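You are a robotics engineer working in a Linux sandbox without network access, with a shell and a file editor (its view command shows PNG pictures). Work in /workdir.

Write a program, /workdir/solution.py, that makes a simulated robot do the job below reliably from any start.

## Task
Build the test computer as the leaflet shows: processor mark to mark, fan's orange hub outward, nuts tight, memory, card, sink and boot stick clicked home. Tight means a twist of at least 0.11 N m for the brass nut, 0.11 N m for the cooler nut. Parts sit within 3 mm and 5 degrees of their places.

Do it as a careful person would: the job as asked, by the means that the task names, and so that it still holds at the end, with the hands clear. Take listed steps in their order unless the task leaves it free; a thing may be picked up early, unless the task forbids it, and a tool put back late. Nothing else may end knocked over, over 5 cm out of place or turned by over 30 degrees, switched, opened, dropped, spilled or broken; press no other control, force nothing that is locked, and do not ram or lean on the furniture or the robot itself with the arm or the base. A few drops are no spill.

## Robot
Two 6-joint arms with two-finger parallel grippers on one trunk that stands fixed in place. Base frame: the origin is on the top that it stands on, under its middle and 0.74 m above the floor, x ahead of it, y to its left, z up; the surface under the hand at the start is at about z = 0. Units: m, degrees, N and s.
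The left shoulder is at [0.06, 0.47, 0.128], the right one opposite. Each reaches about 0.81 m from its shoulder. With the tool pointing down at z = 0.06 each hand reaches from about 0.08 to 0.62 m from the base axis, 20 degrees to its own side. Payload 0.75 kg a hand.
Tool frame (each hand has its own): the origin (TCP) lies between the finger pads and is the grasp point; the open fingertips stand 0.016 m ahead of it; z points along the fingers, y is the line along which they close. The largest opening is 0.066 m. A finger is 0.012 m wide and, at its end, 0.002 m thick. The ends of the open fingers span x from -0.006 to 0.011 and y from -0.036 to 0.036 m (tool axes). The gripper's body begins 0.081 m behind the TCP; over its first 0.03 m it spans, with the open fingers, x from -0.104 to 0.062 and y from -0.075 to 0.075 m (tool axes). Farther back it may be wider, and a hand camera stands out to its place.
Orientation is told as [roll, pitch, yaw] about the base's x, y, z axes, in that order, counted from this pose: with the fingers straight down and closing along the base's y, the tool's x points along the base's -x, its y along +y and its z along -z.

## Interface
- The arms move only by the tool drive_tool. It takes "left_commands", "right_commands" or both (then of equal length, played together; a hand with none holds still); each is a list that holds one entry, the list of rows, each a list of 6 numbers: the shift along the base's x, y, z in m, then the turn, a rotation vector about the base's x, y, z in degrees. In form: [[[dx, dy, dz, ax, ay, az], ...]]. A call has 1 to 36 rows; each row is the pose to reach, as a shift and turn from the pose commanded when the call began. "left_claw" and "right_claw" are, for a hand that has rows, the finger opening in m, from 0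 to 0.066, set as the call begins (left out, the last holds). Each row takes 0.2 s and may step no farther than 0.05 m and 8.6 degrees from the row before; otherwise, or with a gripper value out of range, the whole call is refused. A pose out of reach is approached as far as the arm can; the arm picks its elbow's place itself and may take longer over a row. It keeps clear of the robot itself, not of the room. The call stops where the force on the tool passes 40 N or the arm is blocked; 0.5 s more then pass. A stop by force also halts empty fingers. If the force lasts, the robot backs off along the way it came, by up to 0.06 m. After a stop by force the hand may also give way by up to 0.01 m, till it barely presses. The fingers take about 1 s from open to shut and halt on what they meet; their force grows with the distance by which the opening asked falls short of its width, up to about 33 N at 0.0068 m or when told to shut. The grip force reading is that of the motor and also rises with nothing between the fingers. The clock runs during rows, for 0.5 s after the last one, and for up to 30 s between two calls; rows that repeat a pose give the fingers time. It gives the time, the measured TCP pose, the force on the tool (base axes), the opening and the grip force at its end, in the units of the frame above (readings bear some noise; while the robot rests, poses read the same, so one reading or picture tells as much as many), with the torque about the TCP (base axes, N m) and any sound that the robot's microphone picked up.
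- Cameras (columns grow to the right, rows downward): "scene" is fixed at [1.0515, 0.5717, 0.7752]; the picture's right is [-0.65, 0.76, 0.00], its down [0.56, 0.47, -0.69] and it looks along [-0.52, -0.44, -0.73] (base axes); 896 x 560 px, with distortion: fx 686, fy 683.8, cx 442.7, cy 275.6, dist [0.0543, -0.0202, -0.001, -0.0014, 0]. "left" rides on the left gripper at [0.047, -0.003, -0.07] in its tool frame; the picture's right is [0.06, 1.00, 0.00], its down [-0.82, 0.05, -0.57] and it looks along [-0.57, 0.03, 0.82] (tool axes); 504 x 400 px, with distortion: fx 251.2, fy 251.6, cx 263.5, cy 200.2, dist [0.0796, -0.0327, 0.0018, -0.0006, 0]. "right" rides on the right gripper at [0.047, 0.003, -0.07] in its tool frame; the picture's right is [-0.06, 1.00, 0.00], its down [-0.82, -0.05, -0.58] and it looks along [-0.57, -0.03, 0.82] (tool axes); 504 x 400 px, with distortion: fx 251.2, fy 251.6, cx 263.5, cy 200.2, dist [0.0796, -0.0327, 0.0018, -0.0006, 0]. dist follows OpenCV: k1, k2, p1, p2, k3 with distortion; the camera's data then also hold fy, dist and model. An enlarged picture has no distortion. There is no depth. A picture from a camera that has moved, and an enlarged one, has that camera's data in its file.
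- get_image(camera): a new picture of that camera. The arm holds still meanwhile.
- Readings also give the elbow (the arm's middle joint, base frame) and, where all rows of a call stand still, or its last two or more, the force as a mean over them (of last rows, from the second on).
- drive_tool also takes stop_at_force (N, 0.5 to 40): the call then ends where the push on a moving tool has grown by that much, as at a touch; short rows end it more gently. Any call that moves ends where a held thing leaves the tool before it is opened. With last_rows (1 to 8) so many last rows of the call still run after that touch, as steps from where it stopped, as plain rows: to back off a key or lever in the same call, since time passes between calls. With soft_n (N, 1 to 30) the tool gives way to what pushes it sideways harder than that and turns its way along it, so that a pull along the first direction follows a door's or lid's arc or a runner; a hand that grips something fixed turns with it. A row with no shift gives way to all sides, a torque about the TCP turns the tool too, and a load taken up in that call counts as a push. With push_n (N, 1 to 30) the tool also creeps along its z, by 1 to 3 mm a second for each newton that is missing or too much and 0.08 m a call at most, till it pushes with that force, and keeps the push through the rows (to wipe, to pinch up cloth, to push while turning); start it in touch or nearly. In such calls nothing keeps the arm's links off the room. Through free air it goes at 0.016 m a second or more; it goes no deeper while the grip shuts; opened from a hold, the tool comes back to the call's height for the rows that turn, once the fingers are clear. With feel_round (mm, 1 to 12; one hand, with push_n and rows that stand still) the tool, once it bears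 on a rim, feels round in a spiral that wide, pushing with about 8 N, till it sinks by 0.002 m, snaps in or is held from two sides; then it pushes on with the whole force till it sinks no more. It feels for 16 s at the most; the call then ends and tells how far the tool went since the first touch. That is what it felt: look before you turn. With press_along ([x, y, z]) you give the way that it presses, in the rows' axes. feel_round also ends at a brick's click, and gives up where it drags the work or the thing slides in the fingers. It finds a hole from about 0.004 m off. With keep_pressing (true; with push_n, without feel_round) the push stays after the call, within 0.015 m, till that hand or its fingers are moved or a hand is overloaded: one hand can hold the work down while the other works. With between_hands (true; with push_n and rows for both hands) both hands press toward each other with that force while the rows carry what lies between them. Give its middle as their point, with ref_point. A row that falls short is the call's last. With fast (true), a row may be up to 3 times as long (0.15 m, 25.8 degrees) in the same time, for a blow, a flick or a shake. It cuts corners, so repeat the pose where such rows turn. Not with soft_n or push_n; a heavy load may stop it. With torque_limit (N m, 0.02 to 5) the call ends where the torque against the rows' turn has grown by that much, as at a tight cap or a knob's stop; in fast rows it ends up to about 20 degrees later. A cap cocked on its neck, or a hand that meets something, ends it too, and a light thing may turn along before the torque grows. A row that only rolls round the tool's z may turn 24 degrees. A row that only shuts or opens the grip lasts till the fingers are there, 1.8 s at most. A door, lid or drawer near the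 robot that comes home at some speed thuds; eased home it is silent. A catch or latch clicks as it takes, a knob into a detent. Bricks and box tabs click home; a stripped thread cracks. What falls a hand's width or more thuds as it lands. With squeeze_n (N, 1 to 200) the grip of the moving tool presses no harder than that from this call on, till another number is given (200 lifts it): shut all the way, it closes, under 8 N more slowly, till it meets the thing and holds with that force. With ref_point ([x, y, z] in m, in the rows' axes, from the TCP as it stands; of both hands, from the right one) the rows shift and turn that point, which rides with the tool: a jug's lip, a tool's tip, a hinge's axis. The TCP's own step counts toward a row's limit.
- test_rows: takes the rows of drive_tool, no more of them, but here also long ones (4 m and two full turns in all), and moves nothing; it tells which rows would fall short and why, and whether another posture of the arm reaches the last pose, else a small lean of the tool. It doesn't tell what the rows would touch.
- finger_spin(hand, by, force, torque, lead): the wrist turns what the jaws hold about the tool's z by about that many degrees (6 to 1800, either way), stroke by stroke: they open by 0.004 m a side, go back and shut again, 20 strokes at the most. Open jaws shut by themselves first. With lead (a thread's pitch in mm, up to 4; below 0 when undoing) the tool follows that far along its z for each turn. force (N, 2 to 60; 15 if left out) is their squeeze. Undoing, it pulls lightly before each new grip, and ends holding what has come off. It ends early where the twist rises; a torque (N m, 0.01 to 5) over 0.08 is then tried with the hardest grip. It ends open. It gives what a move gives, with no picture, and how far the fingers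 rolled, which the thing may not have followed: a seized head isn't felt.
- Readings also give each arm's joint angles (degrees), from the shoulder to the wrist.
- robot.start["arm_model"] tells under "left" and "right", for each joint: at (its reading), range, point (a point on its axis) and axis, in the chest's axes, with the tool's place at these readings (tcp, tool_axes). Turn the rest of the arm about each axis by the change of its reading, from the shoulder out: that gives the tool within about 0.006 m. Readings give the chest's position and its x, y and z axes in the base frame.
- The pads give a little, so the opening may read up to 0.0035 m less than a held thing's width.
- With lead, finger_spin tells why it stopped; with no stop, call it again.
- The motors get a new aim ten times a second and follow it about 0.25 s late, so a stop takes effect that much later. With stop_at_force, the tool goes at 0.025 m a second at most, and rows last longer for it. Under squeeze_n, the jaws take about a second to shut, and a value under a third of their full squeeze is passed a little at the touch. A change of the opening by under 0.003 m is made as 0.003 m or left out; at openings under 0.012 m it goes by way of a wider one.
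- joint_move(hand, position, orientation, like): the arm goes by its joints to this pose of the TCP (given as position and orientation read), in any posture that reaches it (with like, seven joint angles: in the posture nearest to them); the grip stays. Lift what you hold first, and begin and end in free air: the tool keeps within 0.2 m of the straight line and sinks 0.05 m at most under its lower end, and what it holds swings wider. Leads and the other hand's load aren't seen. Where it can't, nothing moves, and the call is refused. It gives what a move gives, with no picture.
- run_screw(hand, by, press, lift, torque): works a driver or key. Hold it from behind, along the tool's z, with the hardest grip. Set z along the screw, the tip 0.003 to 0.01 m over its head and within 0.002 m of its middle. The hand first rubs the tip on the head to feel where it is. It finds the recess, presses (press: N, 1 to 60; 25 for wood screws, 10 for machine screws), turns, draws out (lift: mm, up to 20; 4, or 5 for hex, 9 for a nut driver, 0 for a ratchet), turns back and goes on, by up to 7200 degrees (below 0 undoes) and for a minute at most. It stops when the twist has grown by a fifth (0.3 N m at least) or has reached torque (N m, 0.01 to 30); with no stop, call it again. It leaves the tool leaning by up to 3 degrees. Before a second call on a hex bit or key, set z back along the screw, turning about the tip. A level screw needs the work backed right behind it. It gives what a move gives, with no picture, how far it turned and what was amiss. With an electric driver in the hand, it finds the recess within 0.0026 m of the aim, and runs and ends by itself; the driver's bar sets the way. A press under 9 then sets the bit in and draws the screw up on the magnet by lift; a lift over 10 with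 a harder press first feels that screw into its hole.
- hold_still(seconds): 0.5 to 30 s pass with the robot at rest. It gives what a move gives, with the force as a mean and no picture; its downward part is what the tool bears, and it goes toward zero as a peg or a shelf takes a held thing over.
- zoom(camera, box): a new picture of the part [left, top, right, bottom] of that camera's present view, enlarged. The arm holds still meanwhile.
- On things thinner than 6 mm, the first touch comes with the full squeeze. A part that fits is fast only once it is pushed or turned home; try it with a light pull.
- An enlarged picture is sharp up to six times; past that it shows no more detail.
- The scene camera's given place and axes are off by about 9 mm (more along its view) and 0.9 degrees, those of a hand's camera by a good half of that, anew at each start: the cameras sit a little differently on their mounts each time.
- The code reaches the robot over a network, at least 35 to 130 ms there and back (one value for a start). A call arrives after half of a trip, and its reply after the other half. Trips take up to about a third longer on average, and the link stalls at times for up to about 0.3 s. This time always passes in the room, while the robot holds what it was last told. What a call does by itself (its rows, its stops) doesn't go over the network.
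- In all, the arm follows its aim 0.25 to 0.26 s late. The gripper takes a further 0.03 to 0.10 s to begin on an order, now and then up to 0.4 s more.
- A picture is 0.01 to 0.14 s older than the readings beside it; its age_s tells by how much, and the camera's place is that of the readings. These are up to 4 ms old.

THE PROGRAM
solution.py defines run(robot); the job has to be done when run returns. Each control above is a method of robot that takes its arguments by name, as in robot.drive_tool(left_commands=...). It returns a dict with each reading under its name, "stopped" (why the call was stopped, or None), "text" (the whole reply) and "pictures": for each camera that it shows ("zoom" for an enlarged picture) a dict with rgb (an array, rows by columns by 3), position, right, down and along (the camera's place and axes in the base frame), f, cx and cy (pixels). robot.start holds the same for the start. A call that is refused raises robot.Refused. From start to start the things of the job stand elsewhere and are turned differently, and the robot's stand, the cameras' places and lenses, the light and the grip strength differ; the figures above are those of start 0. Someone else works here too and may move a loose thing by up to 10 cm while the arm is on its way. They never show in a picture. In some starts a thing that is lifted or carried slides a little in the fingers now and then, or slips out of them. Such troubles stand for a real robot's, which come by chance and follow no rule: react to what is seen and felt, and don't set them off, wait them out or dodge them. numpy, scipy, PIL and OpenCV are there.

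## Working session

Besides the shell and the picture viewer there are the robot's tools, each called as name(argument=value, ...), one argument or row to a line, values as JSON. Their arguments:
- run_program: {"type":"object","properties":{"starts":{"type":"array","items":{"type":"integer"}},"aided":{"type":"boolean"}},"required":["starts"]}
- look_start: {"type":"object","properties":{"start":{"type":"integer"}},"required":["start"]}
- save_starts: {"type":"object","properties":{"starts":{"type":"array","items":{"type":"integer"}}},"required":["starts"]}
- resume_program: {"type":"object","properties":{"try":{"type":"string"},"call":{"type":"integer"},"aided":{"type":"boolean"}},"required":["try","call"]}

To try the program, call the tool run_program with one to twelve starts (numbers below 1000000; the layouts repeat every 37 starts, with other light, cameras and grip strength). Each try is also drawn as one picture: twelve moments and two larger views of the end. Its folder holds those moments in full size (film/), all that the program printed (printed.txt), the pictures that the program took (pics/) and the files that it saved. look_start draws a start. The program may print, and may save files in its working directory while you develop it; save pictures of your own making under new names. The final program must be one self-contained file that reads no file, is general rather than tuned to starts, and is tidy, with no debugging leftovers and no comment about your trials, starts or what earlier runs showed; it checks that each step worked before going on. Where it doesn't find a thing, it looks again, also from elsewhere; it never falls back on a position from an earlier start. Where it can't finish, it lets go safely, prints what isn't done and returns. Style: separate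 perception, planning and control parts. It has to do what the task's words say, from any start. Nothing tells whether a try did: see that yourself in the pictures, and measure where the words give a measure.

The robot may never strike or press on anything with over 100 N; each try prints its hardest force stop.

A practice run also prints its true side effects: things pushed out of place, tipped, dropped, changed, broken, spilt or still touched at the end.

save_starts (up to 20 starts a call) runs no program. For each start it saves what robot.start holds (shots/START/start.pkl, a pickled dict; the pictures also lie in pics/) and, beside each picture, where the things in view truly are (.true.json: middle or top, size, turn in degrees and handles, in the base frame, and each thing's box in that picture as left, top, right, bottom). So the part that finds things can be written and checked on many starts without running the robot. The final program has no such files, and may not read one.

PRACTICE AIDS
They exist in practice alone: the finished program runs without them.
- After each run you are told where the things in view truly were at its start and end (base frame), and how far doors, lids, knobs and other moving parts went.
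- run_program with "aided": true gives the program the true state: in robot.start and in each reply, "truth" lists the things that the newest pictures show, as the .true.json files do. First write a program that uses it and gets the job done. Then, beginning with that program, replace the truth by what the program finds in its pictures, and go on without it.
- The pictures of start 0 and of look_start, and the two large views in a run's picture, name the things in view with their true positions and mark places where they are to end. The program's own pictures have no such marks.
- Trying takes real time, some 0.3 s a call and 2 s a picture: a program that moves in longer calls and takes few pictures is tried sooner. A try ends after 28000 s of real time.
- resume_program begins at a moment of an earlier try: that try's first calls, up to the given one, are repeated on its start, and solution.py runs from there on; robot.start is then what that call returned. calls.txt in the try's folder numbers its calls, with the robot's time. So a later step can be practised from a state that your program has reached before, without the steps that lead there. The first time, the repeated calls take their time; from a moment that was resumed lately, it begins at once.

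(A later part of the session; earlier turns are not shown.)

```bash
cd /workdir; cat src/c_vision.py
```

```text
# ======================================================================================
# Perception: pictures, drawings of the models, and fitting one to the other
# ======================================================================================

NEAR = 0.012


class View:
    """A picture without distortion and the camera that took it."""

    def __init__(self, picture, camera=None):
        self.f, self.centre = picture["f"], np.array([picture["cx"], picture["cy"]], float)
        self.rgb = np.asarray(picture["rgb"])
        if "dist" in picture:
            lens = np.array([[self.f, 0, self.centre[0]], [0, picture["fy"], self.centre[1]], [0, 0, 1]])
            self.f *= 1.04
            plain = np.array([[self.f, 0, self.centre[0]], [0, self.f, self.centre[1]], [0, 0, 1]])
            maps = cv2.initUndistortRectifyMap(lens, np.array(picture["dist"], float), None, plain,
                                               self.rgb.shape[1::-1], cv2.CV_32FC1)
            self.rgb = cv2.remap(self.rgb, *maps, cv2.INTER_CUBIC, borderMode=cv2.BORDER_REPLICATE)
        self.size = np.array(self.rgb.shape[1::-1])
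        self.camera, self.pose = camera, camera_pose(picture) if camera is None else camera.pose
        self._tones, self._gradients = {}, {}

    def project(self, points):
        local = carry(inverse(self.pose), points)
        depth = local[..., 2]
        return local[..., :2] / np.maximum(depth, 1e-4)[..., None] * self.f + self.centre, depth

    def slopes(self, pixels):
        return (pixels - self.centre) / self.f

    def rays(self, pixels):
        slopes = self.slopes(np.asarray(pixels, float))
        return np.concatenate([slopes, np.ones_like(slopes[..., :1])], axis=-1) @ self.pose[:3, :3].T

    def on_level(self, pixels, height):
        rays = self.rays(pixels)
        return self.pose[:3, 3] + rays * (height - self.pose[2, 3]) / rays[..., 2:]

    def inside(self, pixels, margin=0):
        return ((pixels >= margin) & (pixels <= self.size - 1 - margin)).all(axis=-1)

    def tones(self, blur):
        if blur not in self._tones:
            self._tones[blur] = cv2.GaussianBlur(tone(self.rgb), (0, 0), blur)
        return self._tones[blur]

    def gradients(self, blur):
        """The steps in tone across and down the picture, on the scale of the blur."""
        if blur not in self._gradients:
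            self._gradients[blur] = [cv2.Sobel(self.tones(blur), cv2.CV_32F, *order, scale=2.5 * blur / 8)
                                     for order in ((1, 0), (0, 1))]
        return self._gradients[blur]


def camera_pose(picture):
    left, _, right = np.linalg.svd(np.array([picture["right"], picture["down"], picture["along"]], float).T)
    return pose(left @ right, picture["position"])


def tone(rgb):
    """Colours on a scale on which a change of light is nearly a constant offset."""
    return np.log(np.asarray(rgb, np.float32) + 25)


def sample(image, pixels):
    pixels = pixels.astype(np.float32)
    return cv2.remap(image, pixels[..., 0], pixels[..., 1], cv2.INTER_LINEAR, borderMode=cv2.BORDER_REPLICATE)


@dataclass
class Hits:
    depth: np.ndarray
    body: np.ndarray
    normal: np.ndarray
    colour: np.ndarray

    def shaded(self):
        return self.colour * (0.72 + 0.28 * self.normal[:, 2:])


def cast(view, pixels, bodies):
    """What the rays through these pixels meet first among bodies, a list of (shape, pose)."""
    count = len(pixels)
    hits = Hits(np.full(count, np.inf), np.full(count, -1), np.zeros((count, 3)), np.zeros((count, 3)))
    rays = view.rays(pixels)
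    for index, (shape, place) in enumerate(bodies):
        corners, depth = view.project(carry(place, shape.bounds))
        low, high = corners.min(axis=1), corners.max(axis=1)
        ahead = depth.max(axis=1) > NEAR
        cut = depth.min(axis=1) < 1e-3
        low[cut], high[cut] = -1e6, 1e6
        solids = np.flatnonzero(ahead & (high >= 0).all(axis=1) & (low <= view.size).all(axis=1))
        if not len(solids):
            continue
        low, high = low[solids], high[solids]
        near = np.flatnonzero(((pixels >= low.min(axis=0)) & (pixels <= high.max(axis=0))).all(axis=1))
        u, v = pixels[near, :1], pixels[near, 1:]
        ray, solid = np.nonzero((u >= low[:, 0]) & (u <= high[:, 0]) & (v >= low[:, 1]) & (v <= high[:, 1]))
        if not len(ray):
            continue
        ray, solid = near[ray], solids[solid]
        counts = shape.plane_count[solid]
        pair, rank = ranges(counts)
        plane = shape.first_plane[solid][pair] + rank
        normals = shape.planes[:, :3] @ place[:3, :3].T
        outside = shape.planes[:, :3] @ carry(inverse(place), view.pose[:3, 3]) + shape.planes[:, 3]
        slope = np.einsum("ij,ij->i", normals[plane], rays[ray[pair]]) + 1e-12
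        reach = -outside[plane] / slope
        starts = np.cumsum(counts) - counts
        entering = np.where(slope < 0, reach, -np.inf)
        enter = np.maximum.reduceat(entering, starts)
        leave = np.minimum.reduceat(np.where(slope < 0, np.inf, reach), starts)
        face = np.maximum.reduceat(np.where(entering == enter[pair], plane, 0), starts)
        met = np.flatnonzero((enter < leave) & (enter > NEAR) & (enter < hits.depth[ray]))
        met = met[np.argsort(-enter[met], kind="stable")]
        hits.depth[ray[met]] = enter[met]
        hits.body[ray[met]] = index
        hits.normal[ray[met]] = normals[face[met]]
        hits.colour[ray[met]] = shape.colours[solid[met]]
    return hits


@dataclass
class Outline:
    """Points on the visible edges of some bodies, and the step in colour expected across each."""
    points: np.ndarray
    tangents: np.ndarray
    steps: np.ndarray


def image_normals(view, points, tangents):
    pixels, depth = view.project(points)
    along = unit(view.project(points + 1e-4 * tangents)[0] - pixels)
    return pixels, along[:, ::-1] * [1, -1], depth


def outline(view, bodies, others, spacing, gap=1.5, limit=900):
    """Edge points of bodies, about spacing pixels apart, that neither they nor others hide."""
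    eye = view.pose[:3, 3]
    found = []
    for index, (shape, place) in enumerate(bodies):
        ends = carry(place, shape.edge_ends)
        normals = shape.edge_normals @ place[:3, :3].T
        facing = np.einsum("ijk,ik->ij", normals, eye - ends[:, 0]) > 0
        sharp = (normals[:, 0] * normals[:, 1]).sum(axis=1) < 0.85
        pixels, depth = view.project(ends)
        wanted = np.where(sharp, facing.any(axis=1), facing[:, 0] != facing[:, 1]) & (depth.max(axis=1) > NEAR)
        wanted &= (depth.min(axis=1) < NEAR) | ((pixels.max(axis=1) > 0) & (pixels.min(axis=1) < view.size)).all(axis=1)
        span = ends[:, 1] - ends[:, 0]
        sight = unit(ends.mean(axis=1) - eye)
        length = np.linalg.norm(np.cross(span, sight), axis=1) * view.f / np.maximum(depth.mean(axis=1), 0.06)
        scatter = (np.arange(len(length)) * 0.618) % 1
        counts = np.where(wanted & (length > 0.5), np.floor(length / spacing + scatter), 0).astype(int)
        edge, rank = ranges(counts)
        points = ends[edge, 0] + span[edge] * ((rank + 0.5) / counts[edge])[:, None]
        found.append((points, unit(span[edge]), np.full(len(edge), index)))
    points, tangents, body = (np.concatenate(column) for column in zip(*found))
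    pixels, normals, depth = image_normals(view, points, tangents)
    keep = np.flatnonzero(view.inside(pixels, 4) & (depth > NEAR))
    if len(keep) > 2 * limit:
        keep = keep[np.linspace(0, len(keep) - 1, 2 * limit).astype(int)]
    count = len(keep)
    sides = np.concatenate([pixels[keep] - gap * normals[keep], pixels[keep] + gap * normals[keep]])
    hits = cast(view, sides, bodies + others)
    met = np.isfinite(hits.depth)
    spots = eye + view.rays(sides) * np.where(met, hits.depth, 0)[:, None]
    own = np.tile(points[keep], (2, 1))
    on_face = met & (np.abs(((spots - own) * hits.normal).sum(axis=1)) < 0.15 * MM)
    on_face &= (np.linalg.norm(spots - own, axis=1) < 12 * gap * np.tile(depth[keep], 2) / view.f)
    on_face &= hits.body == np.tile(body[keep], 2)
    hidden = ~on_face & (hits.depth < np.tile(depth[keep], 2) - 0.5 * MM - 4 * gap * np.tile(depth[keep], 2) / view.f)
    first, second = slice(0, count), slice(count, None)
    colours = tone(hits.shaded())
    steps = np.where((met[first] & met[second])[:, None], colours[second] - colours[first], 0)
    flat = ((hits.normal[first] * hits.normal[second]).sum(axis=1) > 0.9) & (np.abs(steps).max(axis=1) < 0.03)
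    flat &= np.abs(((spots[first] - spots[second]) * hits.normal[first]).sum(axis=1)) < 2 * MM
    good = (on_face[first] | on_face[second]) & ~hidden[first] & ~hidden[second] & ~flat
    return Outline(points[keep[good]], tangents[keep[good]], steps[good])


def edge_strength(changes, steps):
    """How well changes of tone (..., points, offsets, 3) suit the steps that the model expects."""
    size = np.linalg.norm(changes, axis=-1)
    expected = np.linalg.norm(steps, axis=-1)[:, None]
    agreement = np.einsum("...ijk,ik->...ij", changes, unit(steps)) / (size + 1e-6)
    certainty = np.clip((expected - 0.35) / 0.7, 0, 1)
    return size * (1 - certainty + certainty * np.clip(0.4 + agreement, 0, 1))


def nearby_edges(view, pixels, normals, steps, reach, blur):
    """Edges along each normal within reach: their offsets and strengths (zero where there is none)."""
    offsets = np.arange(-reach - 2, reach + 3) * max(1.0, blur * 0.75)
    line = pixels[:, None] + offsets[None, :, None] * normals[:, None]
    side = 1.5 * blur * normals[:, None, ::-1] * [1, -1]
    image = view.tones(blur)
    profile = sample(image, line) + sample(image, line + side) + sample(image, line - side)
    strength = edge_strength((profile[:, 2:] - profile[:, :-2]) / 3, steps)
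    before, middle, after = strength[:, :-2], strength[:, 1:-1], strength[:, 2:]
    peak = (middle > before) & (middle >= after)
    fraction = np.where(peak, 0.5 * (before - after) / np.minimum(before - 2 * middle + after, -1e-9), 0)
    return offsets[2:-2] + fraction * (offsets[1] - offsets[0]), np.where(peak, middle, 0)


def motion_rows(view, points, normals, centre):
    """Pixels that each point moves along its normal for a shift and a turn about centre."""
    pixels, depth = view.project(points)
    pull = np.c_[normals, -(normals * view.slopes(pixels)).sum(axis=1)] * (view.f / depth)[:, None]
    pull = pull @ view.pose[:3, :3].T
    return np.c_[pull, np.cross(points - centre, pull)]


def spread(shifts, turns):
    """Covariance of a pose from standard deviations in millimetres and degrees."""
    return np.diag(np.r_[np.broadcast_to(shifts, 3) * MM, np.broadcast_to(turns, 3) * DEG] ** 2) + 1e-14 * np.eye(6)


def motion(step, centre):
    return shift(step[:3]) @ turn_about(step[3:], centre)


def tracer(view, bodies, others):
    """A function that draws the outline of bodies after a change of their pose."""
    return lambda change, spacing, limit: outline(view, [(shape, change @ place) for shape, place in bodies],
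                                                  others, spacing, limit=limit)


def finger_tracer(view, tool, opening):
    """The same for the edges along which the dark fingers stand out in their own camera's picture."""
    shares = np.linspace(0.04, 0.96, 24)[:, None, None]
    ends = np.concatenate([FINGER_EDGES * [1, side, 1] + Y * side * opening / 2 for side in (1, -1)])
    inner = np.repeat([[0.002, side * (opening / 2 + 0.005), -0.005] for side in (1, -1)], len(FINGER_EDGES), axis=0)

    def trace(change, spacing, limit):
        place = change @ tool
        points = carry(place, ends[:, 0] + shares * (ends[:, 1] - ends[:, 0])).reshape(-1, 3)
        tangents = np.tile(unit(ends[:, 1] - ends[:, 0]) @ place[:3, :3].T, (len(shares), 1))
        pixels, normals, depth = image_normals(view, points, tangents)
        inward = ((view.project(carry(place, np.tile(inner, (len(shares), 1))))[0] - pixels) * normals).sum(axis=1)
        seen = view.inside(pixels, 6) & (depth > NEAR)
        return Outline(points[seen], tangents[seen], -np.sign(inward[seen, None]) * np.ones(3))
    return trace


@dataclass
class Fit:
    """A rigid correction about a centre, how sure it is, and how well the pictures bear it out."""
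    step: np.ndarray
    centre: np.ndarray
    information: np.ndarray
    support: float
    count: int
    surprise: float

    @property
    def change(self):
        return motion(self.step, self.centre)


def edge_scores(view, edges, steps, centre, blur):
    """For each trial step: the summed strength of the picture's edges under the moved outline."""
    turns = Rotation.from_rotvec(steps[:, 3:]).as_matrix()
    to_camera = view.pose[:3, :3].T
    origin = (centre + steps[:, :3] - view.pose[:3, 3]) @ to_camera.T
    local = (to_camera @ turns).astype(np.float32) @ (edges.points - centre).T.astype(np.float32)
    local += origin[:, :, None]
    scale = view.f / np.maximum(local[:, 2], NEAR)
    u, v = local[:, 0] * scale + np.float32(view.centre[0]), local[:, 1] * scale + np.float32(view.centre[1])
    normals = image_normals(view, edges.points, edges.tangents)[1].astype(np.float32)
    across, down = (cv2.remap(image, u.astype(np.float32), v.astype(np.float32), cv2.INTER_LINEAR)
                    for image in view.gradients(blur))
    changes = across * normals[:, :1] + down * normals[:, 1:]
    lengthwise = np.abs(across * normals[:, 1:] - down * normals[:, :1]).sum(axis=2).T
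    strength = np.maximum(edge_strength(changes.transpose(1, 0, 2), edges.steps.astype(np.float32)) - 0.3 * lengthwise, 0)
    return (strength / (strength + 0.25)).sum(axis=0)


def search(view, edges, centre, prior, random, tries=1200, keep=30):
    """The likeliest steps within the prior, found by narrowing a cloud of trial steps on ever sharper pictures."""
    if len(edges.points) < 6:
        return np.zeros((1, 6))
    rows = motion_rows(view, edges.points, image_normals(view, edges.points, edges.tangents)[1], centre)
    root = np.linalg.cholesky(prior)
    sizes, axes = np.linalg.eigh((rows @ root).T @ (rows @ root) / len(rows))
    pixels, basis = np.sqrt(np.maximum(sizes, 1e-9)), root @ axes
    if pixels.max() < 1.0:
        return np.zeros((1, 6))
    blur = max(1.0, np.round(np.prod(np.sort(np.maximum(pixels, 1))[-3:]) ** (1 / 3) / 3))
    cloud = random.normal(size=(2 * tries, 6)) * np.where(pixels > blur / 2, 1.15, 0.3)
    cloud[0] = 0
    for _ in range(12):
        scores = edge_scores(view, edges, cloud @ basis.T, centre, blur) / len(rows)
        best = cloud[np.argsort(-(scores - 0.002 * (cloud ** 2).sum(axis=1)))]
        best = distinct(best[:8 * keep], pixels, 0.8 * blur)[:keep]
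        if blur <= 1 and len(cloud) < tries:
            break
        jitter = np.minimum(0.6 * blur / pixels, 0.5)
        blur = max(1.0, np.floor(blur / 1.4))
        parents = best[(random.random(tries // 2) ** 2 * len(best)).astype(int)]
        cloud = np.concatenate([best, parents + random.normal(size=parents.shape) * jitter])
    return distinct(best, pixels, 4)[:3] @ basis.T


def distinct(ranked, scales, distance):
    """The ranked points without those that lie close to a better one."""
    close = np.linalg.norm((ranked[:, None] - ranked[None]) * scales, axis=2) < distance
    kept = []
    for index in range(len(ranked)):
        if not close[index, kept].any():
            kept.append(index)
    return ranked[kept]


def polish(view, trace, centre, prior, step, reaches=(4, 3, 3, 2, 2)):
    """Least squares of the distances between the model's edges and the picture's, under the prior."""
    firmness = np.linalg.inv(prior)
    for stage, reach in enumerate(reaches):
        if stage in (0, 2):
            drawn = motion(step, centre)
            edges = trace(drawn, 3, 450)
            if len(edges.points) < 6:
                return Fit(np.zeros(6), centre, np.zeros((6, 6)), 0.0, 0, 0.0)
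        change = motion(step, centre) @ inverse(drawn)
        points = carry(change, edges.points)
        pixels, normals, _ = image_normals(view, points, edges.tangents @ change[:3, :3].T)
        offsets, strength = nearby_edges(view, pixels, normals, edges.steps, int(reach) + 1, 0.8)
        strength = strength / (strength + 0.12) * (strength > 0.025)
        pick = np.arange(len(points)), (strength * np.exp(-2 * (offsets / reach) ** 2)).argmax(axis=1)
        miss = offsets[pick]
        weight = strength[pick] / (1 + (miss / (0.25 * reach)) ** 2) ** 2 / (0.4 * reach) ** 2
        rows = motion_rows(view, points, normals, centre + step[:3])
        information = rows.T @ (rows * weight[:, None])
        step = step + np.linalg.solve(information + firmness, rows.T @ (weight * miss) - firmness @ step)
    support = (np.minimum(strength[pick] / 0.4, 1) * np.exp(-0.5 * (miss / 0.8) ** 2)).mean()
    return Fit(step, centre, information, support, len(points), np.sqrt(step @ firmness @ step))


def best_fit(fits):
    most = max(found.count for found in fits) + 1
    return max(fits, key=lambda found: found.support * (found.count / most) ** 0.3 - 0.004 * found.surprise ** 2)


def fit(view, trace, centre, prior, effort=1):
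    """The rigid correction that makes a traced outline agree best with the view; more effort for wide priors."""
    random = np.random.default_rng(0)
    edges = trace(at(), 5, 260)
    steps = [step for _ in range(effort) for step in search(view, edges, centre, prior, random)]
    best = best_fit([polish(view, trace, centre, prior, step) for step in steps])
    if effort > 1:
        steps = search(view, trace(best.change, 5, 260), centre + best.step[:3], prior / 9, random)
        best = best_fit([best] + [polish(view, trace, centre, prior, best.step + step) for step in steps])
    return best


def fit_in_all(sights, shape, place, prior):
    """Fit a shape in several views in turn, twice over. Tells its pose, the doubt left and a last fit from each view."""
    def fit_in(sight, doubt, effort):
        centre = carry(place, (shape.low + shape.high) / 2)
        return fit(sight.view, tracer(sight.view, [(shape, place)], sight.bodies), centre, doubt + spread(0.7, 0.3), effort)

    for doubt, effort in ((prior, 2), (prior / 4, 1)):
        for sight in sights:
            found = fit_in(sight, doubt, effort)
            if found.count >= 25 and found.support > 0.35:
                place = found.change @ place
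                doubt = np.linalg.inv(np.linalg.inv(doubt) + np.linalg.solve(np.eye(6) + found.information @ spread(1, 1.5),
                                                                             found.information))
    return place, doubt, [fit_in(sight, spread(0.3, 0.3), 1) for sight in sights]


def likeness(tones, expected, light, hue):
    """The log-likelihood of tones where others are expected, with some scatter in lightness and in hue. Shadows darken."""
    miss = tones - expected
    level = miss.mean(axis=-1)
    tint = ((miss - level[..., None]) ** 2).sum(axis=-1)
    level = level / (light + 0.07 * (level < 0))
    return -8 * np.log1p(level ** 2 / 15) - 3 * np.log1p(tint / hue ** 2 / 4) - np.log(light * hue ** 2)


class Clues:
    """What a view shows beyond the bodies that are known to be in it."""
    STEP = 3

    def __init__(self, view, bodies):
        self.view, self.bodies, self._favours = view, bodies, {}
        self.tones = view.tones(1.0)[::self.STEP, ::self.STEP]
        size = self.tones.shape[:2]
        self.pixels = np.indices(size)[::-1].reshape(2, -1).T * float(self.STEP)
        hits = cast(view, self.pixels, bodies)
        met = np.isfinite(hits.depth)
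        misses = self.tones.reshape(-1, 3) - tone(hits.shaded())
        self.balance = np.median(misses[met], axis=0) if met.any() else np.zeros(3)
        model = np.c_[tone(hits.shaded()) + self.balance, np.full((len(met), 2), (0.4, 0.12))]
        surfaces = np.unique(hits.colour @ [1, 256, 65536] + 0.5 * (hits.normal[:, 2] > 0.7), return_inverse=True)[1]
        for surface in np.flatnonzero(np.bincount(surfaces) > 300):
            chosen = surfaces == surface
            usual = np.median(misses[chosen], axis=0)
            rest = misses[chosen] - usual
            model[chosen, :3] += usual - self.balance
            model[chosen, 3] = 0.05 + 1.5 * np.median(np.abs(rest.mean(axis=1)))
            model[chosen, 4] = 0.035 + 1.5 * np.median(rest.std(axis=1))
        model = model.reshape(*size, 5).astype(np.float32)
        shifted = (np.roll(model, way, (0, 1)) for way in ((0, 0), (1, 0), (-1, 0), (0, 1), (0, -1)))
        self.known = np.max([likeness(self.tones, each[..., :3], each[..., 3], each[..., 4]) for each in shifted], axis=0)
        self.known[~met.reshape(size)] = 4
        self.depth = hits.depth.reshape(size)

    def explain(self, body):
        """Count one more body as known."""
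        depth = cast(self.view, self.pixels, [body]).depth.reshape(self.depth.shape)
        self.known[depth < self.depth] = np.inf
        self.depth, self._favours = np.minimum(self.depth, depth), {}

    def suits(self, tones, colours):
        expected = tone(0.88 * np.asarray(colours))
        return likeness(tones, expected + self.balance, 0.33, 0.045 + 0.4 * expected.std(axis=-1))

    def favour(self, colour):
        """How much better each pixel suits a colour, with or without glare, than what is known to be there."""
        if colour not in self._favours:
            glaring = 0.25 * np.array(colour) + 200 if colour in SHINY else np.array(colour) + 35
            suits = np.maximum(self.suits(self.tones, colour), self.suits(self.tones, glaring) - 0.5)
            self._favours[colour] = np.clip(suits - self.known, -2.5, 2.5)
        return self._favours[colour]

    def _cells(self, pixels):
        column, row = np.moveaxis(np.round(np.clip(pixels, 0, self.view.size - self.STEP) / self.STEP).astype(int), -1, 0)
        return row, column

    def stirred(self, shape, points, width):
        """Whether something of a shape's colours shows within a width round each of some points."""
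        pixels, depth = self.view.project(points)
        favour = np.max([self.favour(colour) for colour in set(map(tuple, shape.colours))], axis=0)
        sums = cv2.integral((favour > 0.5).astype(np.uint8))
        reach = (0.5 * width * self.view.f / np.maximum(depth, 0.05))[:, None]
        (top, left), (bottom, right) = self._cells(pixels - reach), self._cells(pixels + reach)
        shown = sums[bottom, right] - sums[top, right] - sums[bottom, left] + sums[top, left]
        return (depth > NEAR) & (shown > 0.12 * (2 * reach[:, 0] / self.STEP) ** 2)

    def contest(self, shape, places):
        """How well each of some poses of a shape suits the view, summed over the pixels where their colours differ."""
        hits = [cast(self.view, self.pixels, [(shape, place)]) for place in places]
        colours = np.array([hit.colour for hit in hits])
        telling = np.all([hit.depth < self.depth.ravel() for hit in hits], axis=0) & (np.ptp(colours, axis=0).max(axis=1) > 50)
        suits = self.suits(self.tones.reshape(-1, 3)[telling], colours[:, telling])
        return np.clip(suits - suits.mean(axis=0), -1, 1).sum(axis=1), telling.sum()

    def score(self, shape, axes, positions):
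        """How well the view bears out a shape with these axes at each of some positions, and nothing like it round it."""
        points, normals, owners = shape.patches
        facing = np.maximum(unit(self.view.pose[:3, 3] - positions) @ (normals @ axes.T).T, 0)
        shown = facing.max(axis=0) > 0.1
        pixels, depth = self.view.project(positions[:, None] + points[shown] @ axes.T)
        cells = self._cells(pixels)
        weights = facing[:, shown] * (self.view.inside(pixels) & (depth > NEAR) & (depth < self.depth[cells] + 4 * MM))
        colours, which = np.unique(shape.colours[owners[shown]], axis=0, return_inverse=True)
        favours = np.array([self.favour(tuple(colour)) for colour in colours])
        scores = (favours[(which.ravel(), *cells)] * weights).sum(axis=1) / np.sqrt(weights.sum(axis=1) * facing.sum(axis=1) + 1e-6)
        good = np.flatnonzero(scores > 0.2)
        if len(good):
            ways = np.array([rot(Z * turn)[0, :2] for turn in np.arange(0, 360, 22.5) * DEG])
            rim = np.take_along_axis(pixels[good], (pixels[good] @ ways.T).argmax(axis=1)[..., None], axis=1)
            ring = rim + ways * (2 * self.STEP + 0.08 * np.ptp(rim, axis=1).max(axis=1))[:, None, None]
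            scores[good] -= np.maximum(favours.max(axis=0)[self._cells(ring)], 0).mean(axis=1) * np.minimum(scores[good] / 2, 1)
        return scores


class Relief:
    """The height of some bodies over the table."""
    CELL = 2 * MM

    def __init__(self, bodies, low, high):
        self.low = low
        self.heights = np.zeros(((high - low) / self.CELL).astype(int)[::-1] + 1, np.float32)
        solids = [carry(place, solid.corners * MM) for shape, place in bodies for solid in shape.solids]
        for corners in sorted(solids, key=lambda corners: corners[:, 2].max()):
            plan = cv2.convexHull(np.round((corners[:, :2] - low) / self.CELL).astype(np.int32))
            cv2.fillConvexPoly(self.heights, plan, float(corners[:, 2].max()))

    def under(self, points):
        cells = np.clip(np.round((points[..., :2] - self.low) / self.CELL), 0, np.array(self.heights.shape[::-1]) - 1).astype(int)
        return self.heights[cells[..., 1], cells[..., 0]]


def resting(relief, shape, axes, spots, tilts):
    """How a shape comes to rest over each of some spots: for each tilt, its axes, its positions and whether they are uneven."""
    middle = (shape.low + shape.high) / 2
    points = np.concatenate([shape.patches[0], shape.skin[::len(shape.skin) // 60 + 1]]) - middle
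    turned = [rot(tilt) @ axes for tilt in tilts]
    levels, uneven = [], []
    for each in turned:
        offsets = points @ each.T
        grounds = relief.under(spots[:, None] + 0.85 * offsets[:, :2])
        levels.append((grounds - offsets[:, 2]).max(axis=1))
        uneven.append(np.ptp(grounds, axis=1) > 2 * MM)
    lowest = np.argmin(np.array(levels) + 0.004 * np.linalg.norm(tilts, axis=1)[:, None], axis=0)
    for index in np.unique(np.r_[0, lowest]):
        chosen = (lowest == index) | (index == 0)
        yield turned[index], np.c_[spots, levels[index]][chosen] - turned[index] @ middle, uneven[index][chosen]


def likely_places(clues, relief, shape, attitudes, tilts, spots, count):
    """The poses that the clues bear out best, among those of a shape resting at some spots in some attitudes."""
    middle, size = (shape.low + shape.high) / 2, np.linalg.norm(shape.high - shape.low)
    spots = spots[clues.stirred(shape, np.c_[spots, relief.under(spots) + 0.25 * size], 0.5 * size)]
    found = []
    for attitude in attitudes if len(spots) else ():
        for axes, positions, uneven in resting(relief, shape, attitude, spots, tilts):
            scores = clues.score(shape, axes, positions) - 0.4 * uneven - 9 * (positions[:, 2] > 0.15)
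            found += [(scores[index], pose(axes, positions[index])) for index in np.argsort(-scores)[:20 * count]
                      if scores[index] > 0.4]
    found.sort(key=lambda entry: -entry[0])
    kept = []
    for _, place in found:
        if len(kept) == count:
            break
        if all(np.linalg.norm(carry(place, middle) - carry(other, middle)) > 0.3 * size
               or np.trace(place[:3, :3].T @ other[:3, :3]) < 2.6 for other in kept):
            kept.append(place)
    return kept
```

```bash
cd /workdir; sed -n 1,420p src/g_planning.py
```

```text
# ======================================================================================
# Planning: which hand takes a part how, and by which way the arm goes
# ======================================================================================

USABLE_STRETCH = 0.597
TAKING, LEAVING = 3 * MM, 2.5 * MM
BOARD_SPOTS = ((-54, 25, 0), (-54, -5, 0), (-54, 55, 0), (-54, 80, 0), (60, 12, 0), (-10, -66, 0), (-15, 60, 0))
PEDESTALS = ((5, 101.8, 31), (-12, 101.8, 31), (22, 101.8, 31))
PULLS = np.array([[-30, -21, 0], [-31, 17, 0]]) * MM
PLATE_SPOTS = ((-25, 125, 12), (-70, 135, 12), (-20, 105, 12))


class Trouble(Exception):
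    """A step didn't work out."""


class NoRoute(Trouble):
    """No grasp brings a part from where it is to its seat."""


def posture_cost(arm, tools):
    """How awkward tool poses are for an arm; infinite where it can't take them."""
    joints, stretch = arm.joints_for(tools)
    cost = 0.09 / np.maximum(FULL_STRETCH + 0.005 - stretch, 0.001) + 0.5 * (joints[..., 3] / (90 * DEG)) ** 2
    cost += (np.maximum(38 * DEG - joints[..., 4], 0) / (12 * DEG)) ** 2 + 0.3 * (joints[..., 5] / (150 * DEG)) ** 4
    return np.where((stretch < USABLE_STRETCH) & ((joints > JOINT_LOW) & (joints < JOINT_HIGH)).all(axis=-1), cost, np.inf)


def lean_cost(tools):
    """Hands and cameras that look straight down work best."""
    sight = 0.82 * tools[..., 2, 2] - 0.57 * tools[..., 2, 0]
    lean, slant = (np.arccos(np.clip(-cosine, -1, 1)) for cosine in (tools[..., 2, 2], sight))
    return (lean / (30 * DEG)) ** 2 + 0.5 * (slant / (60 * DEG)) ** 2


def closeness_cost(bodies, obstacles, least, ample):
    free = gap(skin(bodies), obstacles, ample)
    if free < max(0.5 * least - 1.2 * MM, -0.2 * MM):
        return np.inf
    return 2 * ((ample - free) / (ample - least)) ** 2 + 2 * max(least - free, 0) / MM


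def hand_cost(tool, opening, obstacles):
    """How cramped a hand is among obstacles; infinite where it touches one."""
    bodies = hand_bodies(tool, opening)
    cost = closeness_cost(bodies[2:], obstacles, 2 * MM, 12 * MM)
    return cost if cost == np.inf else cost + 0.5 * closeness_cost(bodies[:2], obstacles, 0.3 * MM, 2.5 * MM)


def link_cost(arm, tool, obstacles):
    """How close an arm's links come to the obstacles other than the first, which is the table."""
    return closeness_cost(list(zip(LINKS, arm.links_at(arm.joints_for(tool)[0]))), obstacles[1:], 10 * MM, 30 * MM)


@dataclass
class Stance:
    """An arm with a grasp on a part that stands at a place."""
    arm: Arm
    grasp: np.ndarray
    width: float
    place: np.ndarray
    cost: float

    @property
    def tool(self):
        return self.place @ self.grasp


def roomy_opening(world, part, stance, tools=None):
    """A comfortable opening for fingers in a stance, or as near to it as the things round them allow."""
    obstacles = world.bodies([part]) + [(part.shape, stance.place)]
    for margin in np.array([7, 5.5, 4]) * MM:
        opening = opened(stance.width, margin + 2.5 * MM)
        hands = [body for tool in ([stance.tool] if tools is None else tools)
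                 for height in (0, 0.012) for body in hand_bodies(raised(height)(tool), opening)]
        if gap(skin(hands), obstacles, MM) > 0.15 * MM:
            return opened(stance.width, margin)
    return opened(stance.width, TAKING)


def pivot_cost(kind, places, tools):
    """How hard a part's weight tries to swing it about the line between the pads."""
    lever = places[..., :3, :3] @ kind.middle + places[..., :3, 3] - tools[..., :3, :3] @ PAD - tools[..., :3, 3]
    return (kind.weight * (np.cross(lever, Z) * tools[..., :3, 1]).sum(axis=-1) / 0.03) ** 2


class Access:
    """What each of some grasps costs one arm, at the best of some places of the part and through moves from there."""

    def __init__(self, arm, kind, grasps, places, moves, obstacles, margin):
        self.arm, self.kind, self.grasps, self.places = arm, kind, grasps, np.array(places)
        self.obstacles, self.margin, self.known = obstacles, margin, {}
        self.tools = np.array([[move(place) @ grasps.tools for move in moves] for place in places])
        self.rough = posture_cost(arm, self.tools).max(axis=1) + lean_cost(self.tools[:, 0])
        self.rough += pivot_cost(kind, self.places[:, None], self.tools[:, 0]) + grasps.costs / 2

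    @property
    def least(self):
        return self.rough.min(axis=0)

    def only(self, place):
        result = copy(self)
        result.places, result.tools, result.rough = (each[[place]] for each in (self.places, self.tools, self.rough))
        return result

    def crowding(self, place, index):
        tools = self.tools[place, :, index]
        key = fingerprint(tools[0])
            opening = opened(self.grasps.widths[index], self.margin)
            cost = 0.0 if self.grasps.free(index, self.kind.shape) else np.inf
            for tool in tools:
                cost = cost if cost == np.inf else max(cost, hand_cost(tool, opening, self.obstacles))
            if cost < np.inf:
                shut = hand_bodies(tools[0], self.grasps.widths[index])[:2]
                cost = max(cost, 0.5 * closeness_cost(shut, self.obstacles, 0.3 * MM, 2.5 * MM))
                cost += link_cost(self.arm, tools[0], self.obstacles)
            self.known[key] = cost

    def stance(self, index):
        best, cost = 0, np.inf
        for place in np.argsort(self.rough[:, index]):
            if self.rough[place, index] >= cost:
                break
            total = self.rough[place, index] + self.crowding(place, index)
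            if total < cost:
                best, cost = place, total
        return Stance(self.arm, self.grasps.tools[index], self.grasps.widths[index], self.places[best], cost)


class Anyhow:
    """Stands in for an Access where an arm only holds a part for a while, so that its grasp has to suit no place."""

    def __init__(self, arm, kind, obstacles):
        self.arm, self.kind, self.grasps, self.obstacles = arm, kind, kind.grasps, obstacles
        self.least = kind.grasps.costs / 2

    def stance(self, index):
        cost = self.least[index] if self.grasps.free(index, self.kind.shape) else np.inf
        return Stance(self.arm, self.grasps.tools[index], self.grasps.widths[index], None, cost)


@dataclass
class Route:
    """A part's way to its seat: stances for taking and leaving it in turn. Hands may meet in the air."""
    stances: list
    extra: float = 0.0
    in_air: bool = False

    @property
    def cost(self):
        return sum(stance.cost for stance in self.stances) + self.extra


NO_ROUTE = Route([], 60.0)


def cheaper(*routes):
    return min(routes, key=lambda route: route.cost)


def direct_route(take, leave, best):
    """One grasp that serves at both ends, if that beats the best route so far."""
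    first = take.least
    bounds = first + leave.least
    for index in np.argsort(bounds):
        if bounds[index] >= best.cost * (0.92 if best.stances else 1):
            break
        end = leave.stance(index)
        if end.cost + first[index] < best.cost:
            best = cheaper(best, Route([take.stance(index), end]))
    return best


def set_down_route(take, drop, lift, leave, best, extra=3.0):
    """The part is set down at one of the places that drop and lift share, and taken anew."""
    second = (lift.rough + leave.least).min(axis=1)
    bounds = (take.least + drop.rough).min(axis=1) + second + extra
    for place in np.argsort(bounds)[:30]:
        if bounds[place] >= 0.85 * best.cost:
            break
        there = direct_route(take, drop.only(place), Route([], best.cost - second[place] - extra))
        if there.stances:
            onward = direct_route(lift.only(place), leave, Route([], best.cost - there.cost - extra))
            if onward.stances:
                best = Route(there.stances + onward.stances, extra)
    return best


def backed(tool, distance):
    return tool @ shift(-Z * distance)


def clash_cost(shape, giving, taking):
    """How close two hands come to each other as one takes a part over and the other draws back."""
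    cost = 0.0
    for backs in ((0, 0), (0, 0.018), (0.018, 0), (0, 0.04), (0.04, 0)):
        first, second = (hand_bodies(backed(stance.grasp, back), opened(stance.width, margin))
                         for stance, back, margin in zip((giving, taking), backs, (LEAVING, TAKING)))
        if gap(skin(first + second, 2), [(shape, at())], MM) < MM:
            return np.inf
        cost = max(cost, closeness_cost(first[2:], second, 7 * MM, 20 * MM) + closeness_cost(first[:2], second, 3 * MM, 10 * MM))
        if cost == np.inf:
            break
    return cost


def meeting(world, kind, giving, taking, obstacles):
    """Stances of the two hands at the best place in the air for passing a part."""
    across = unit(giving.grasp[:3, 2] - taking.grasp[:3, 2])
    middle = (giving.grasp[:3, 3] + taking.grasp[:3, 3]) / 2
    ahead = -Y * giving.arm.side
    lined = Rotation.align_vectors([ahead], [across])[0].as_matrix()
    turns = [rot(Z * yaw * DEG) @ rot(X * tip * DEG) @ rot(ahead * roll * DEG) @ lined
             for yaw, tip, roll in product((-20, 0, 20), (-25, 0, 25), range(0, 360, 20))]
    spots = list(product((0.34, 0.42), (-0.08, 0, 0.08), (0.23, 0.29)))
    places = world.stand.pose @ np.array([shift(spot) @ pose(turn) @ shift(-middle) for spot in spots for turn in turns])
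    costs = np.zeros((2, len(places)))
    for cost, stance in zip(costs, (giving, taking)):
        tools = places @ stance.grasp
        cost += np.maximum(posture_cost(stance.arm, tools), posture_cost(stance.arm, backed(tools, 0.05)))
        cost += 0.05 * lean_cost(tools) + pivot_cost(kind, places, tools)
    for index in np.argsort(costs.sum(axis=0))[:25]:
        if costs[:, index].sum() == np.inf:
            break
        pair = [Stance(stance.arm, stance.grasp, stance.width, places[index], cost)
                for stance, cost in zip((giving, taking), costs[:, index])]
        left, right = (stance.arm.bodies(stance.arm.joints_for(stance.tool)[0]) for stance in pair)
        moving = skin(left + right + [(kind.shape, places[index])], 3)
        if min(gap(moving, obstacles, 0.03), gap(skin(left[-2:], 2), right, 0.03), gap(skin(right[-2:], 2), left, 0.03)) >= 0.03:
            return pair
    return None


def air_route(world, take, leave, best, extra=3.0):
    """The part passes from one hand to the other in the air."""
    def apart(point):
        ends = [access.grasps.tools[:, :3] @ np.r_[point, 1] for access in (take, leave)]
        return np.linalg.norm(ends[0][:, None] - ends[1][None], axis=2)

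    palms = apart(-0.1 * Z)
    crossed = np.abs(take.grasps.tools[:, :3, 1] @ leave.grasps.tools[:, :3, 1].T) < 0.2
    crossed &= take.grasps.tools[:, :3, 2] @ leave.grasps.tools[:, :3, 2].T < -0.5
    extras = extra + (np.maximum(0.16 - palms, 0) / 0.03) ** 2
    extras = np.where((palms > 0.1) & (crossed | (apart(PAD) > 0.009)), extras, np.inf)
    least, stances, effort = (take.least, leave.least), ({}, {}), 0
    bounds = least[0][:, None] + least[1][None] + extras + 3
    while bounds.min() < best.cost - 0.5 and effort < (400 if best.stances else 1500):
        pair = np.unravel_index(bounds.argmin(), bounds.shape)
        fresh = [side for side in (0, 1) if pair[side] not in stances[side]]
        if fresh:
            side, index = fresh[0], pair[fresh[0]]
            stances[side][index] = (take, leave)[side].stance(index)
            (bounds, bounds.T)[side][index] += stances[side][index].cost - least[side][index]
            effort += 0.2
            continue
        bounds[pair], giving, taking = np.inf, stances[0][pair[0]], stances[1][pair[1]]
        route = Route([giving, taking], extras[pair] + clash_cost(take.kind.shape, giving, taking), True)
        effort += 1
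        if route.cost + 3 < best.cost - 0.5:
            meet = meeting(world, take.kind, giving, taking, leave.obstacles)
            effort += 15
            if meet:
                route.stances[1:1] = meet
                best = cheaper(best, route)
    return best


def relay_route(world, take, leave):
    """The other hand holds the part for a while, so that the first one can take it anew."""
    helper = Anyhow(world.other(take.arm), take.kind, leave.obstacles)
    for _ in range(4):
        onward = air_route(world, helper, leave, NO_ROUTE)
        if not onward.stances:
            break
        unlike = np.abs(helper.grasps.tools - onward.stances[0].grasp)
        chosen = copy(helper)
        chosen.least = np.where(unlike.max(axis=(1, 2)) == 0, helper.least, np.inf)
        there = air_route(world, take, chosen, NO_ROUTE)
        if there.stances:
            return Route(there.stances + onward.stances[1:], there.extra + onward.extra, True)
        helper.least = np.where((unlike[:, :3, 3].max(axis=1) < 6 * MM) & (unlike.max(axis=(1, 2)) < 0.4), np.inf, helper.least)
    return NO_ROUTE


def stands_firm(relief, shape, place):
    """Whether a shape is borne on all sides of its middle, even if it is set down a little off."""
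    foot = shape.skin[shape.skin[:, 2] < 0.3 * MM] @ place[:3, :3].T
    reaches = foot @ np.array([rot(Z * turn * DEG)[0] for turn in range(0, 360, 30)]).T
    borne = [relief.under(place[:3, 3] + foot + 3 * MM * slip) > place[2, 3] - MM for slip in (X, -X, Y, -Y)]
    return all(each.any() and reaches[each].max(axis=0).min() > 3.5 * MM for each in borne)


def parking_places(world, part, obstacles):
    """Free places on the board and on the frame's plate where a part may stand for a while; for the card, on its end."""
    if part.kind is CARD:
        on_end = pose(rot(X * 90 * DEG), -Z * part.shape.low[1]) @ shift(-part.kind.middle * [1, 0, 1])
        places = [at(x, y, TRAY_FLOOR, yaw) @ on_end for x, y, yaw in product((-20, 30, 80), (-260, -320, -380), range(0, 360, 30))]
        return [place for place in places if gap(carry(place, part.shape.skin) + 9 * MM * Z, obstacles, 8 * MM) >= 8 * MM]
    bases = [world.frame.pose @ at(*spot) for spot in PLATE_SPOTS]
    if world.board.parent is world.frame:
        spots = BOARD_SPOTS + (PEDESTALS if part.shape.high[2] < 0.02 else ())
        spots += tuple(product((-45, -10, 55), (-66, -35, 20, 50, 68), [0])) if part.kind.screws else ()
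        bases += [world.board.pose @ at(*spot) for spot in spots]
    if world.cooler.parent is world.board and part.kind.screws:
        bases.append(world.cooler.pose @ at(z=106.1))
    places = [base @ at(yaw=yaw) for base in bases for yaw in np.arange(0, 360 / len(part.kind.alike), 15)]
    points, relief = part.shape.skin[::len(part.shape.skin) // 500 + 1], Relief(obstacles, BENCH_LOW, BENCH_HIGH)
    return [place for place in places if gap(carry(place, points) + 2.5 * MM * Z, obstacles, 2.4 * MM) >= 2.4 * MM
            and stands_firm(relief, part.shape, place)]


def held_grasp(world, part):
    return Grasps(inverse(part.local)[None], np.array([world.holder(part).opening + MM]), np.zeros(1), {0: True})


def takings(world, part, grasps, obstacles):
    """Each arm's access to a part where it lies. The fingers may cant one that has play in its holder."""
    cants = (0, -part.kind.play, part.kind.play) if part.kind.play and not part.moved else (0,)
    places = [part.pose @ turn_about(Y * cant * DEG, 3.5 * MM * Z) for cant in cants]
    takes = [Access(arm, part.kind, grasps, places, [raised(0), raised(0.03)], obstacles, TAKING) for arm in world.arms.values()]
    for take in takes:
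        take.rough[1:] += 2
    return takes


def plan_route(world, part, seat):
    """The easiest way to bring a part from where it lies, or from the hand that has it, to its seat."""
    kind, obstacles, holder = part.kind, world.bodies(world.family(part)), world.holder(part)
    parking = cache(lambda: parking_places(world, part, obstacles) if kind.stands or kind is CARD else [])

    def leaving(arm, grasps):
        moves = [raised(kind.let_go * MM), raised((kind.mouth + 10) * MM)]
        return Access(arm, kind, grasps, [seat.pose @ turn for turn in kind.alike], moves, obstacles, LEAVING)

    def better(best, takes):
        for take in takes:
            best = direct_route(take, leaves[take.arm] if take.grasps is kind.grasps else leaving(take.arm, take.grasps), best)
        for take, leave in sorted(product(takes, leaves.values()), key=lambda pair: pair[0].least.min() + pair[1].least.min()):
            least = take.least.min() + leave.least.min()
            if least + 7 < best.cost and parking():
                drop = Access(take.arm, kind, take.grasps, parking(), [raised(0)], obstacles, LEAVING)
                lift = Access(leave.arm, kind, leave.grasps, parking(), [raised(0)], obstacles, TAKING)
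                best = set_down_route(take, drop, lift, leave, best)
            if take.arm is not leave.arm and least + 9 < best.cost:
                best = air_route(world, take, leave, best, 6.0 if kind.stands else 3.0)
        return best

    leaves = {arm: leaving(arm, kind.grasps) for arm in world.arms.values()}
    if holder:
        takes = [Access(holder, kind, held_grasp(world, part), [part.pose], [raised(0)], [], 0)]
        takes[0].rough[:] = 0
    else:
        takes = takings(world, part, kind.grasps, obstacles)
    best = better(NO_ROUTE, takes)
    lying = not holder and part.moved and best.cost > 25 and kind.lying_grasps(part.pose)
    if lying:
        takes = takings(world, part, lying, obstacles) + takes
        best = better(best, takes[:2])
    for take in takes:
        if not best.stances and take.least.min() + leaves[take.arm].least.min() < 30:
            best = relay_route(world, take, leaves[take.arm])
    if not best.stances:
        raise NoRoute(f"no way to bring the {part.name} to its place")
    return best


def plan_stroke(world, nut, seat):
    """The best long clockwise stroke about a seated nut: the stance where it starts, and its angle."""
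    step, count = 7.5, 48
    every, obstacles = nut.kind.grasps, world.bodies([nut])
    chosen = every.tools[:, 1, 1] > 0.999
    grasps = Grasps(every.tools[chosen], every.widths[chosen], every.costs[chosen])
    places = [seat.pose @ at(yaw=-step * index) for index in range(count)]
    runs = (np.arange(count)[:, None] + np.arange(25)) % count

    def best_run(costs, jumps):
        worst = np.maximum.accumulate(np.maximum(costs[runs[:, 1:]], costs[:, None]) + jumps[runs[:, :-1]], axis=1)
        scores = worst + 330 / (step * np.arange(1, 25))
        first, length = np.unravel_index(scores.argmin(), scores.shape)
        return scores.min(), first, step * (length + 1) * DEG

    options = []
    for arm in world.arms.values():
        access = Access(arm, nut.kind, grasps, places, [raised(0)], obstacles, LEAVING)
        joints = arm.joints_for(access.tools[:, 0])[0]
        jumps = np.where(np.abs(np.roll(joints, -1, axis=0) - joints).max(axis=2) > 25 * DEG, np.inf, 0)
        options += [(best_run(access.rough[:, index], jumps[:, index])[0], access, index, jumps[:, index])
                    for index in range(len(grasps.tools))]
    best, angle = Stance(None, None, 0, None, np.inf), 0
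    for bound, access, index, jumps in sorted(options, key=lambda option: option[0]):
        if bound >= best.cost:
            break
        costs = [cost + access.crowding(place, index) if cost < best.cost else np.inf
                 for place, cost in enumerate(access.rough[:, index])]
        score, first, length = best_run(np.array(costs), jumps)
        if score < best.cost:
            best, angle = Stance(access.arm, grasps.tools[index], grasps.widths[index], places[first], score), length
    if best.arm is None:
        raise Trouble(f"no room to turn the {nut.name}")
    return best, angle


def best_stance(accesses):
    best = Stance(None, None, 0, None, np.inf)
    for access in accesses:
        bounds = access.least
        for index in np.argsort(bounds):
            if bounds[index] >= best.cost:
                break
            best = min(best, access.stance(index), key=lambda stance: stance.cost)
    if best.arm is None:
        raise Trouble("no room for the hand")
    return best


def stance_at(world, tools, width, place, moves, obstacles, margin):
    """The best of some tool poses, given relative to a place, for either arm."""
    grasps = Grasps(np.array(tools), np.full(len(tools), width), np.zeros(len(tools)), dict.fromkeys(range(len(tools)), True))
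```

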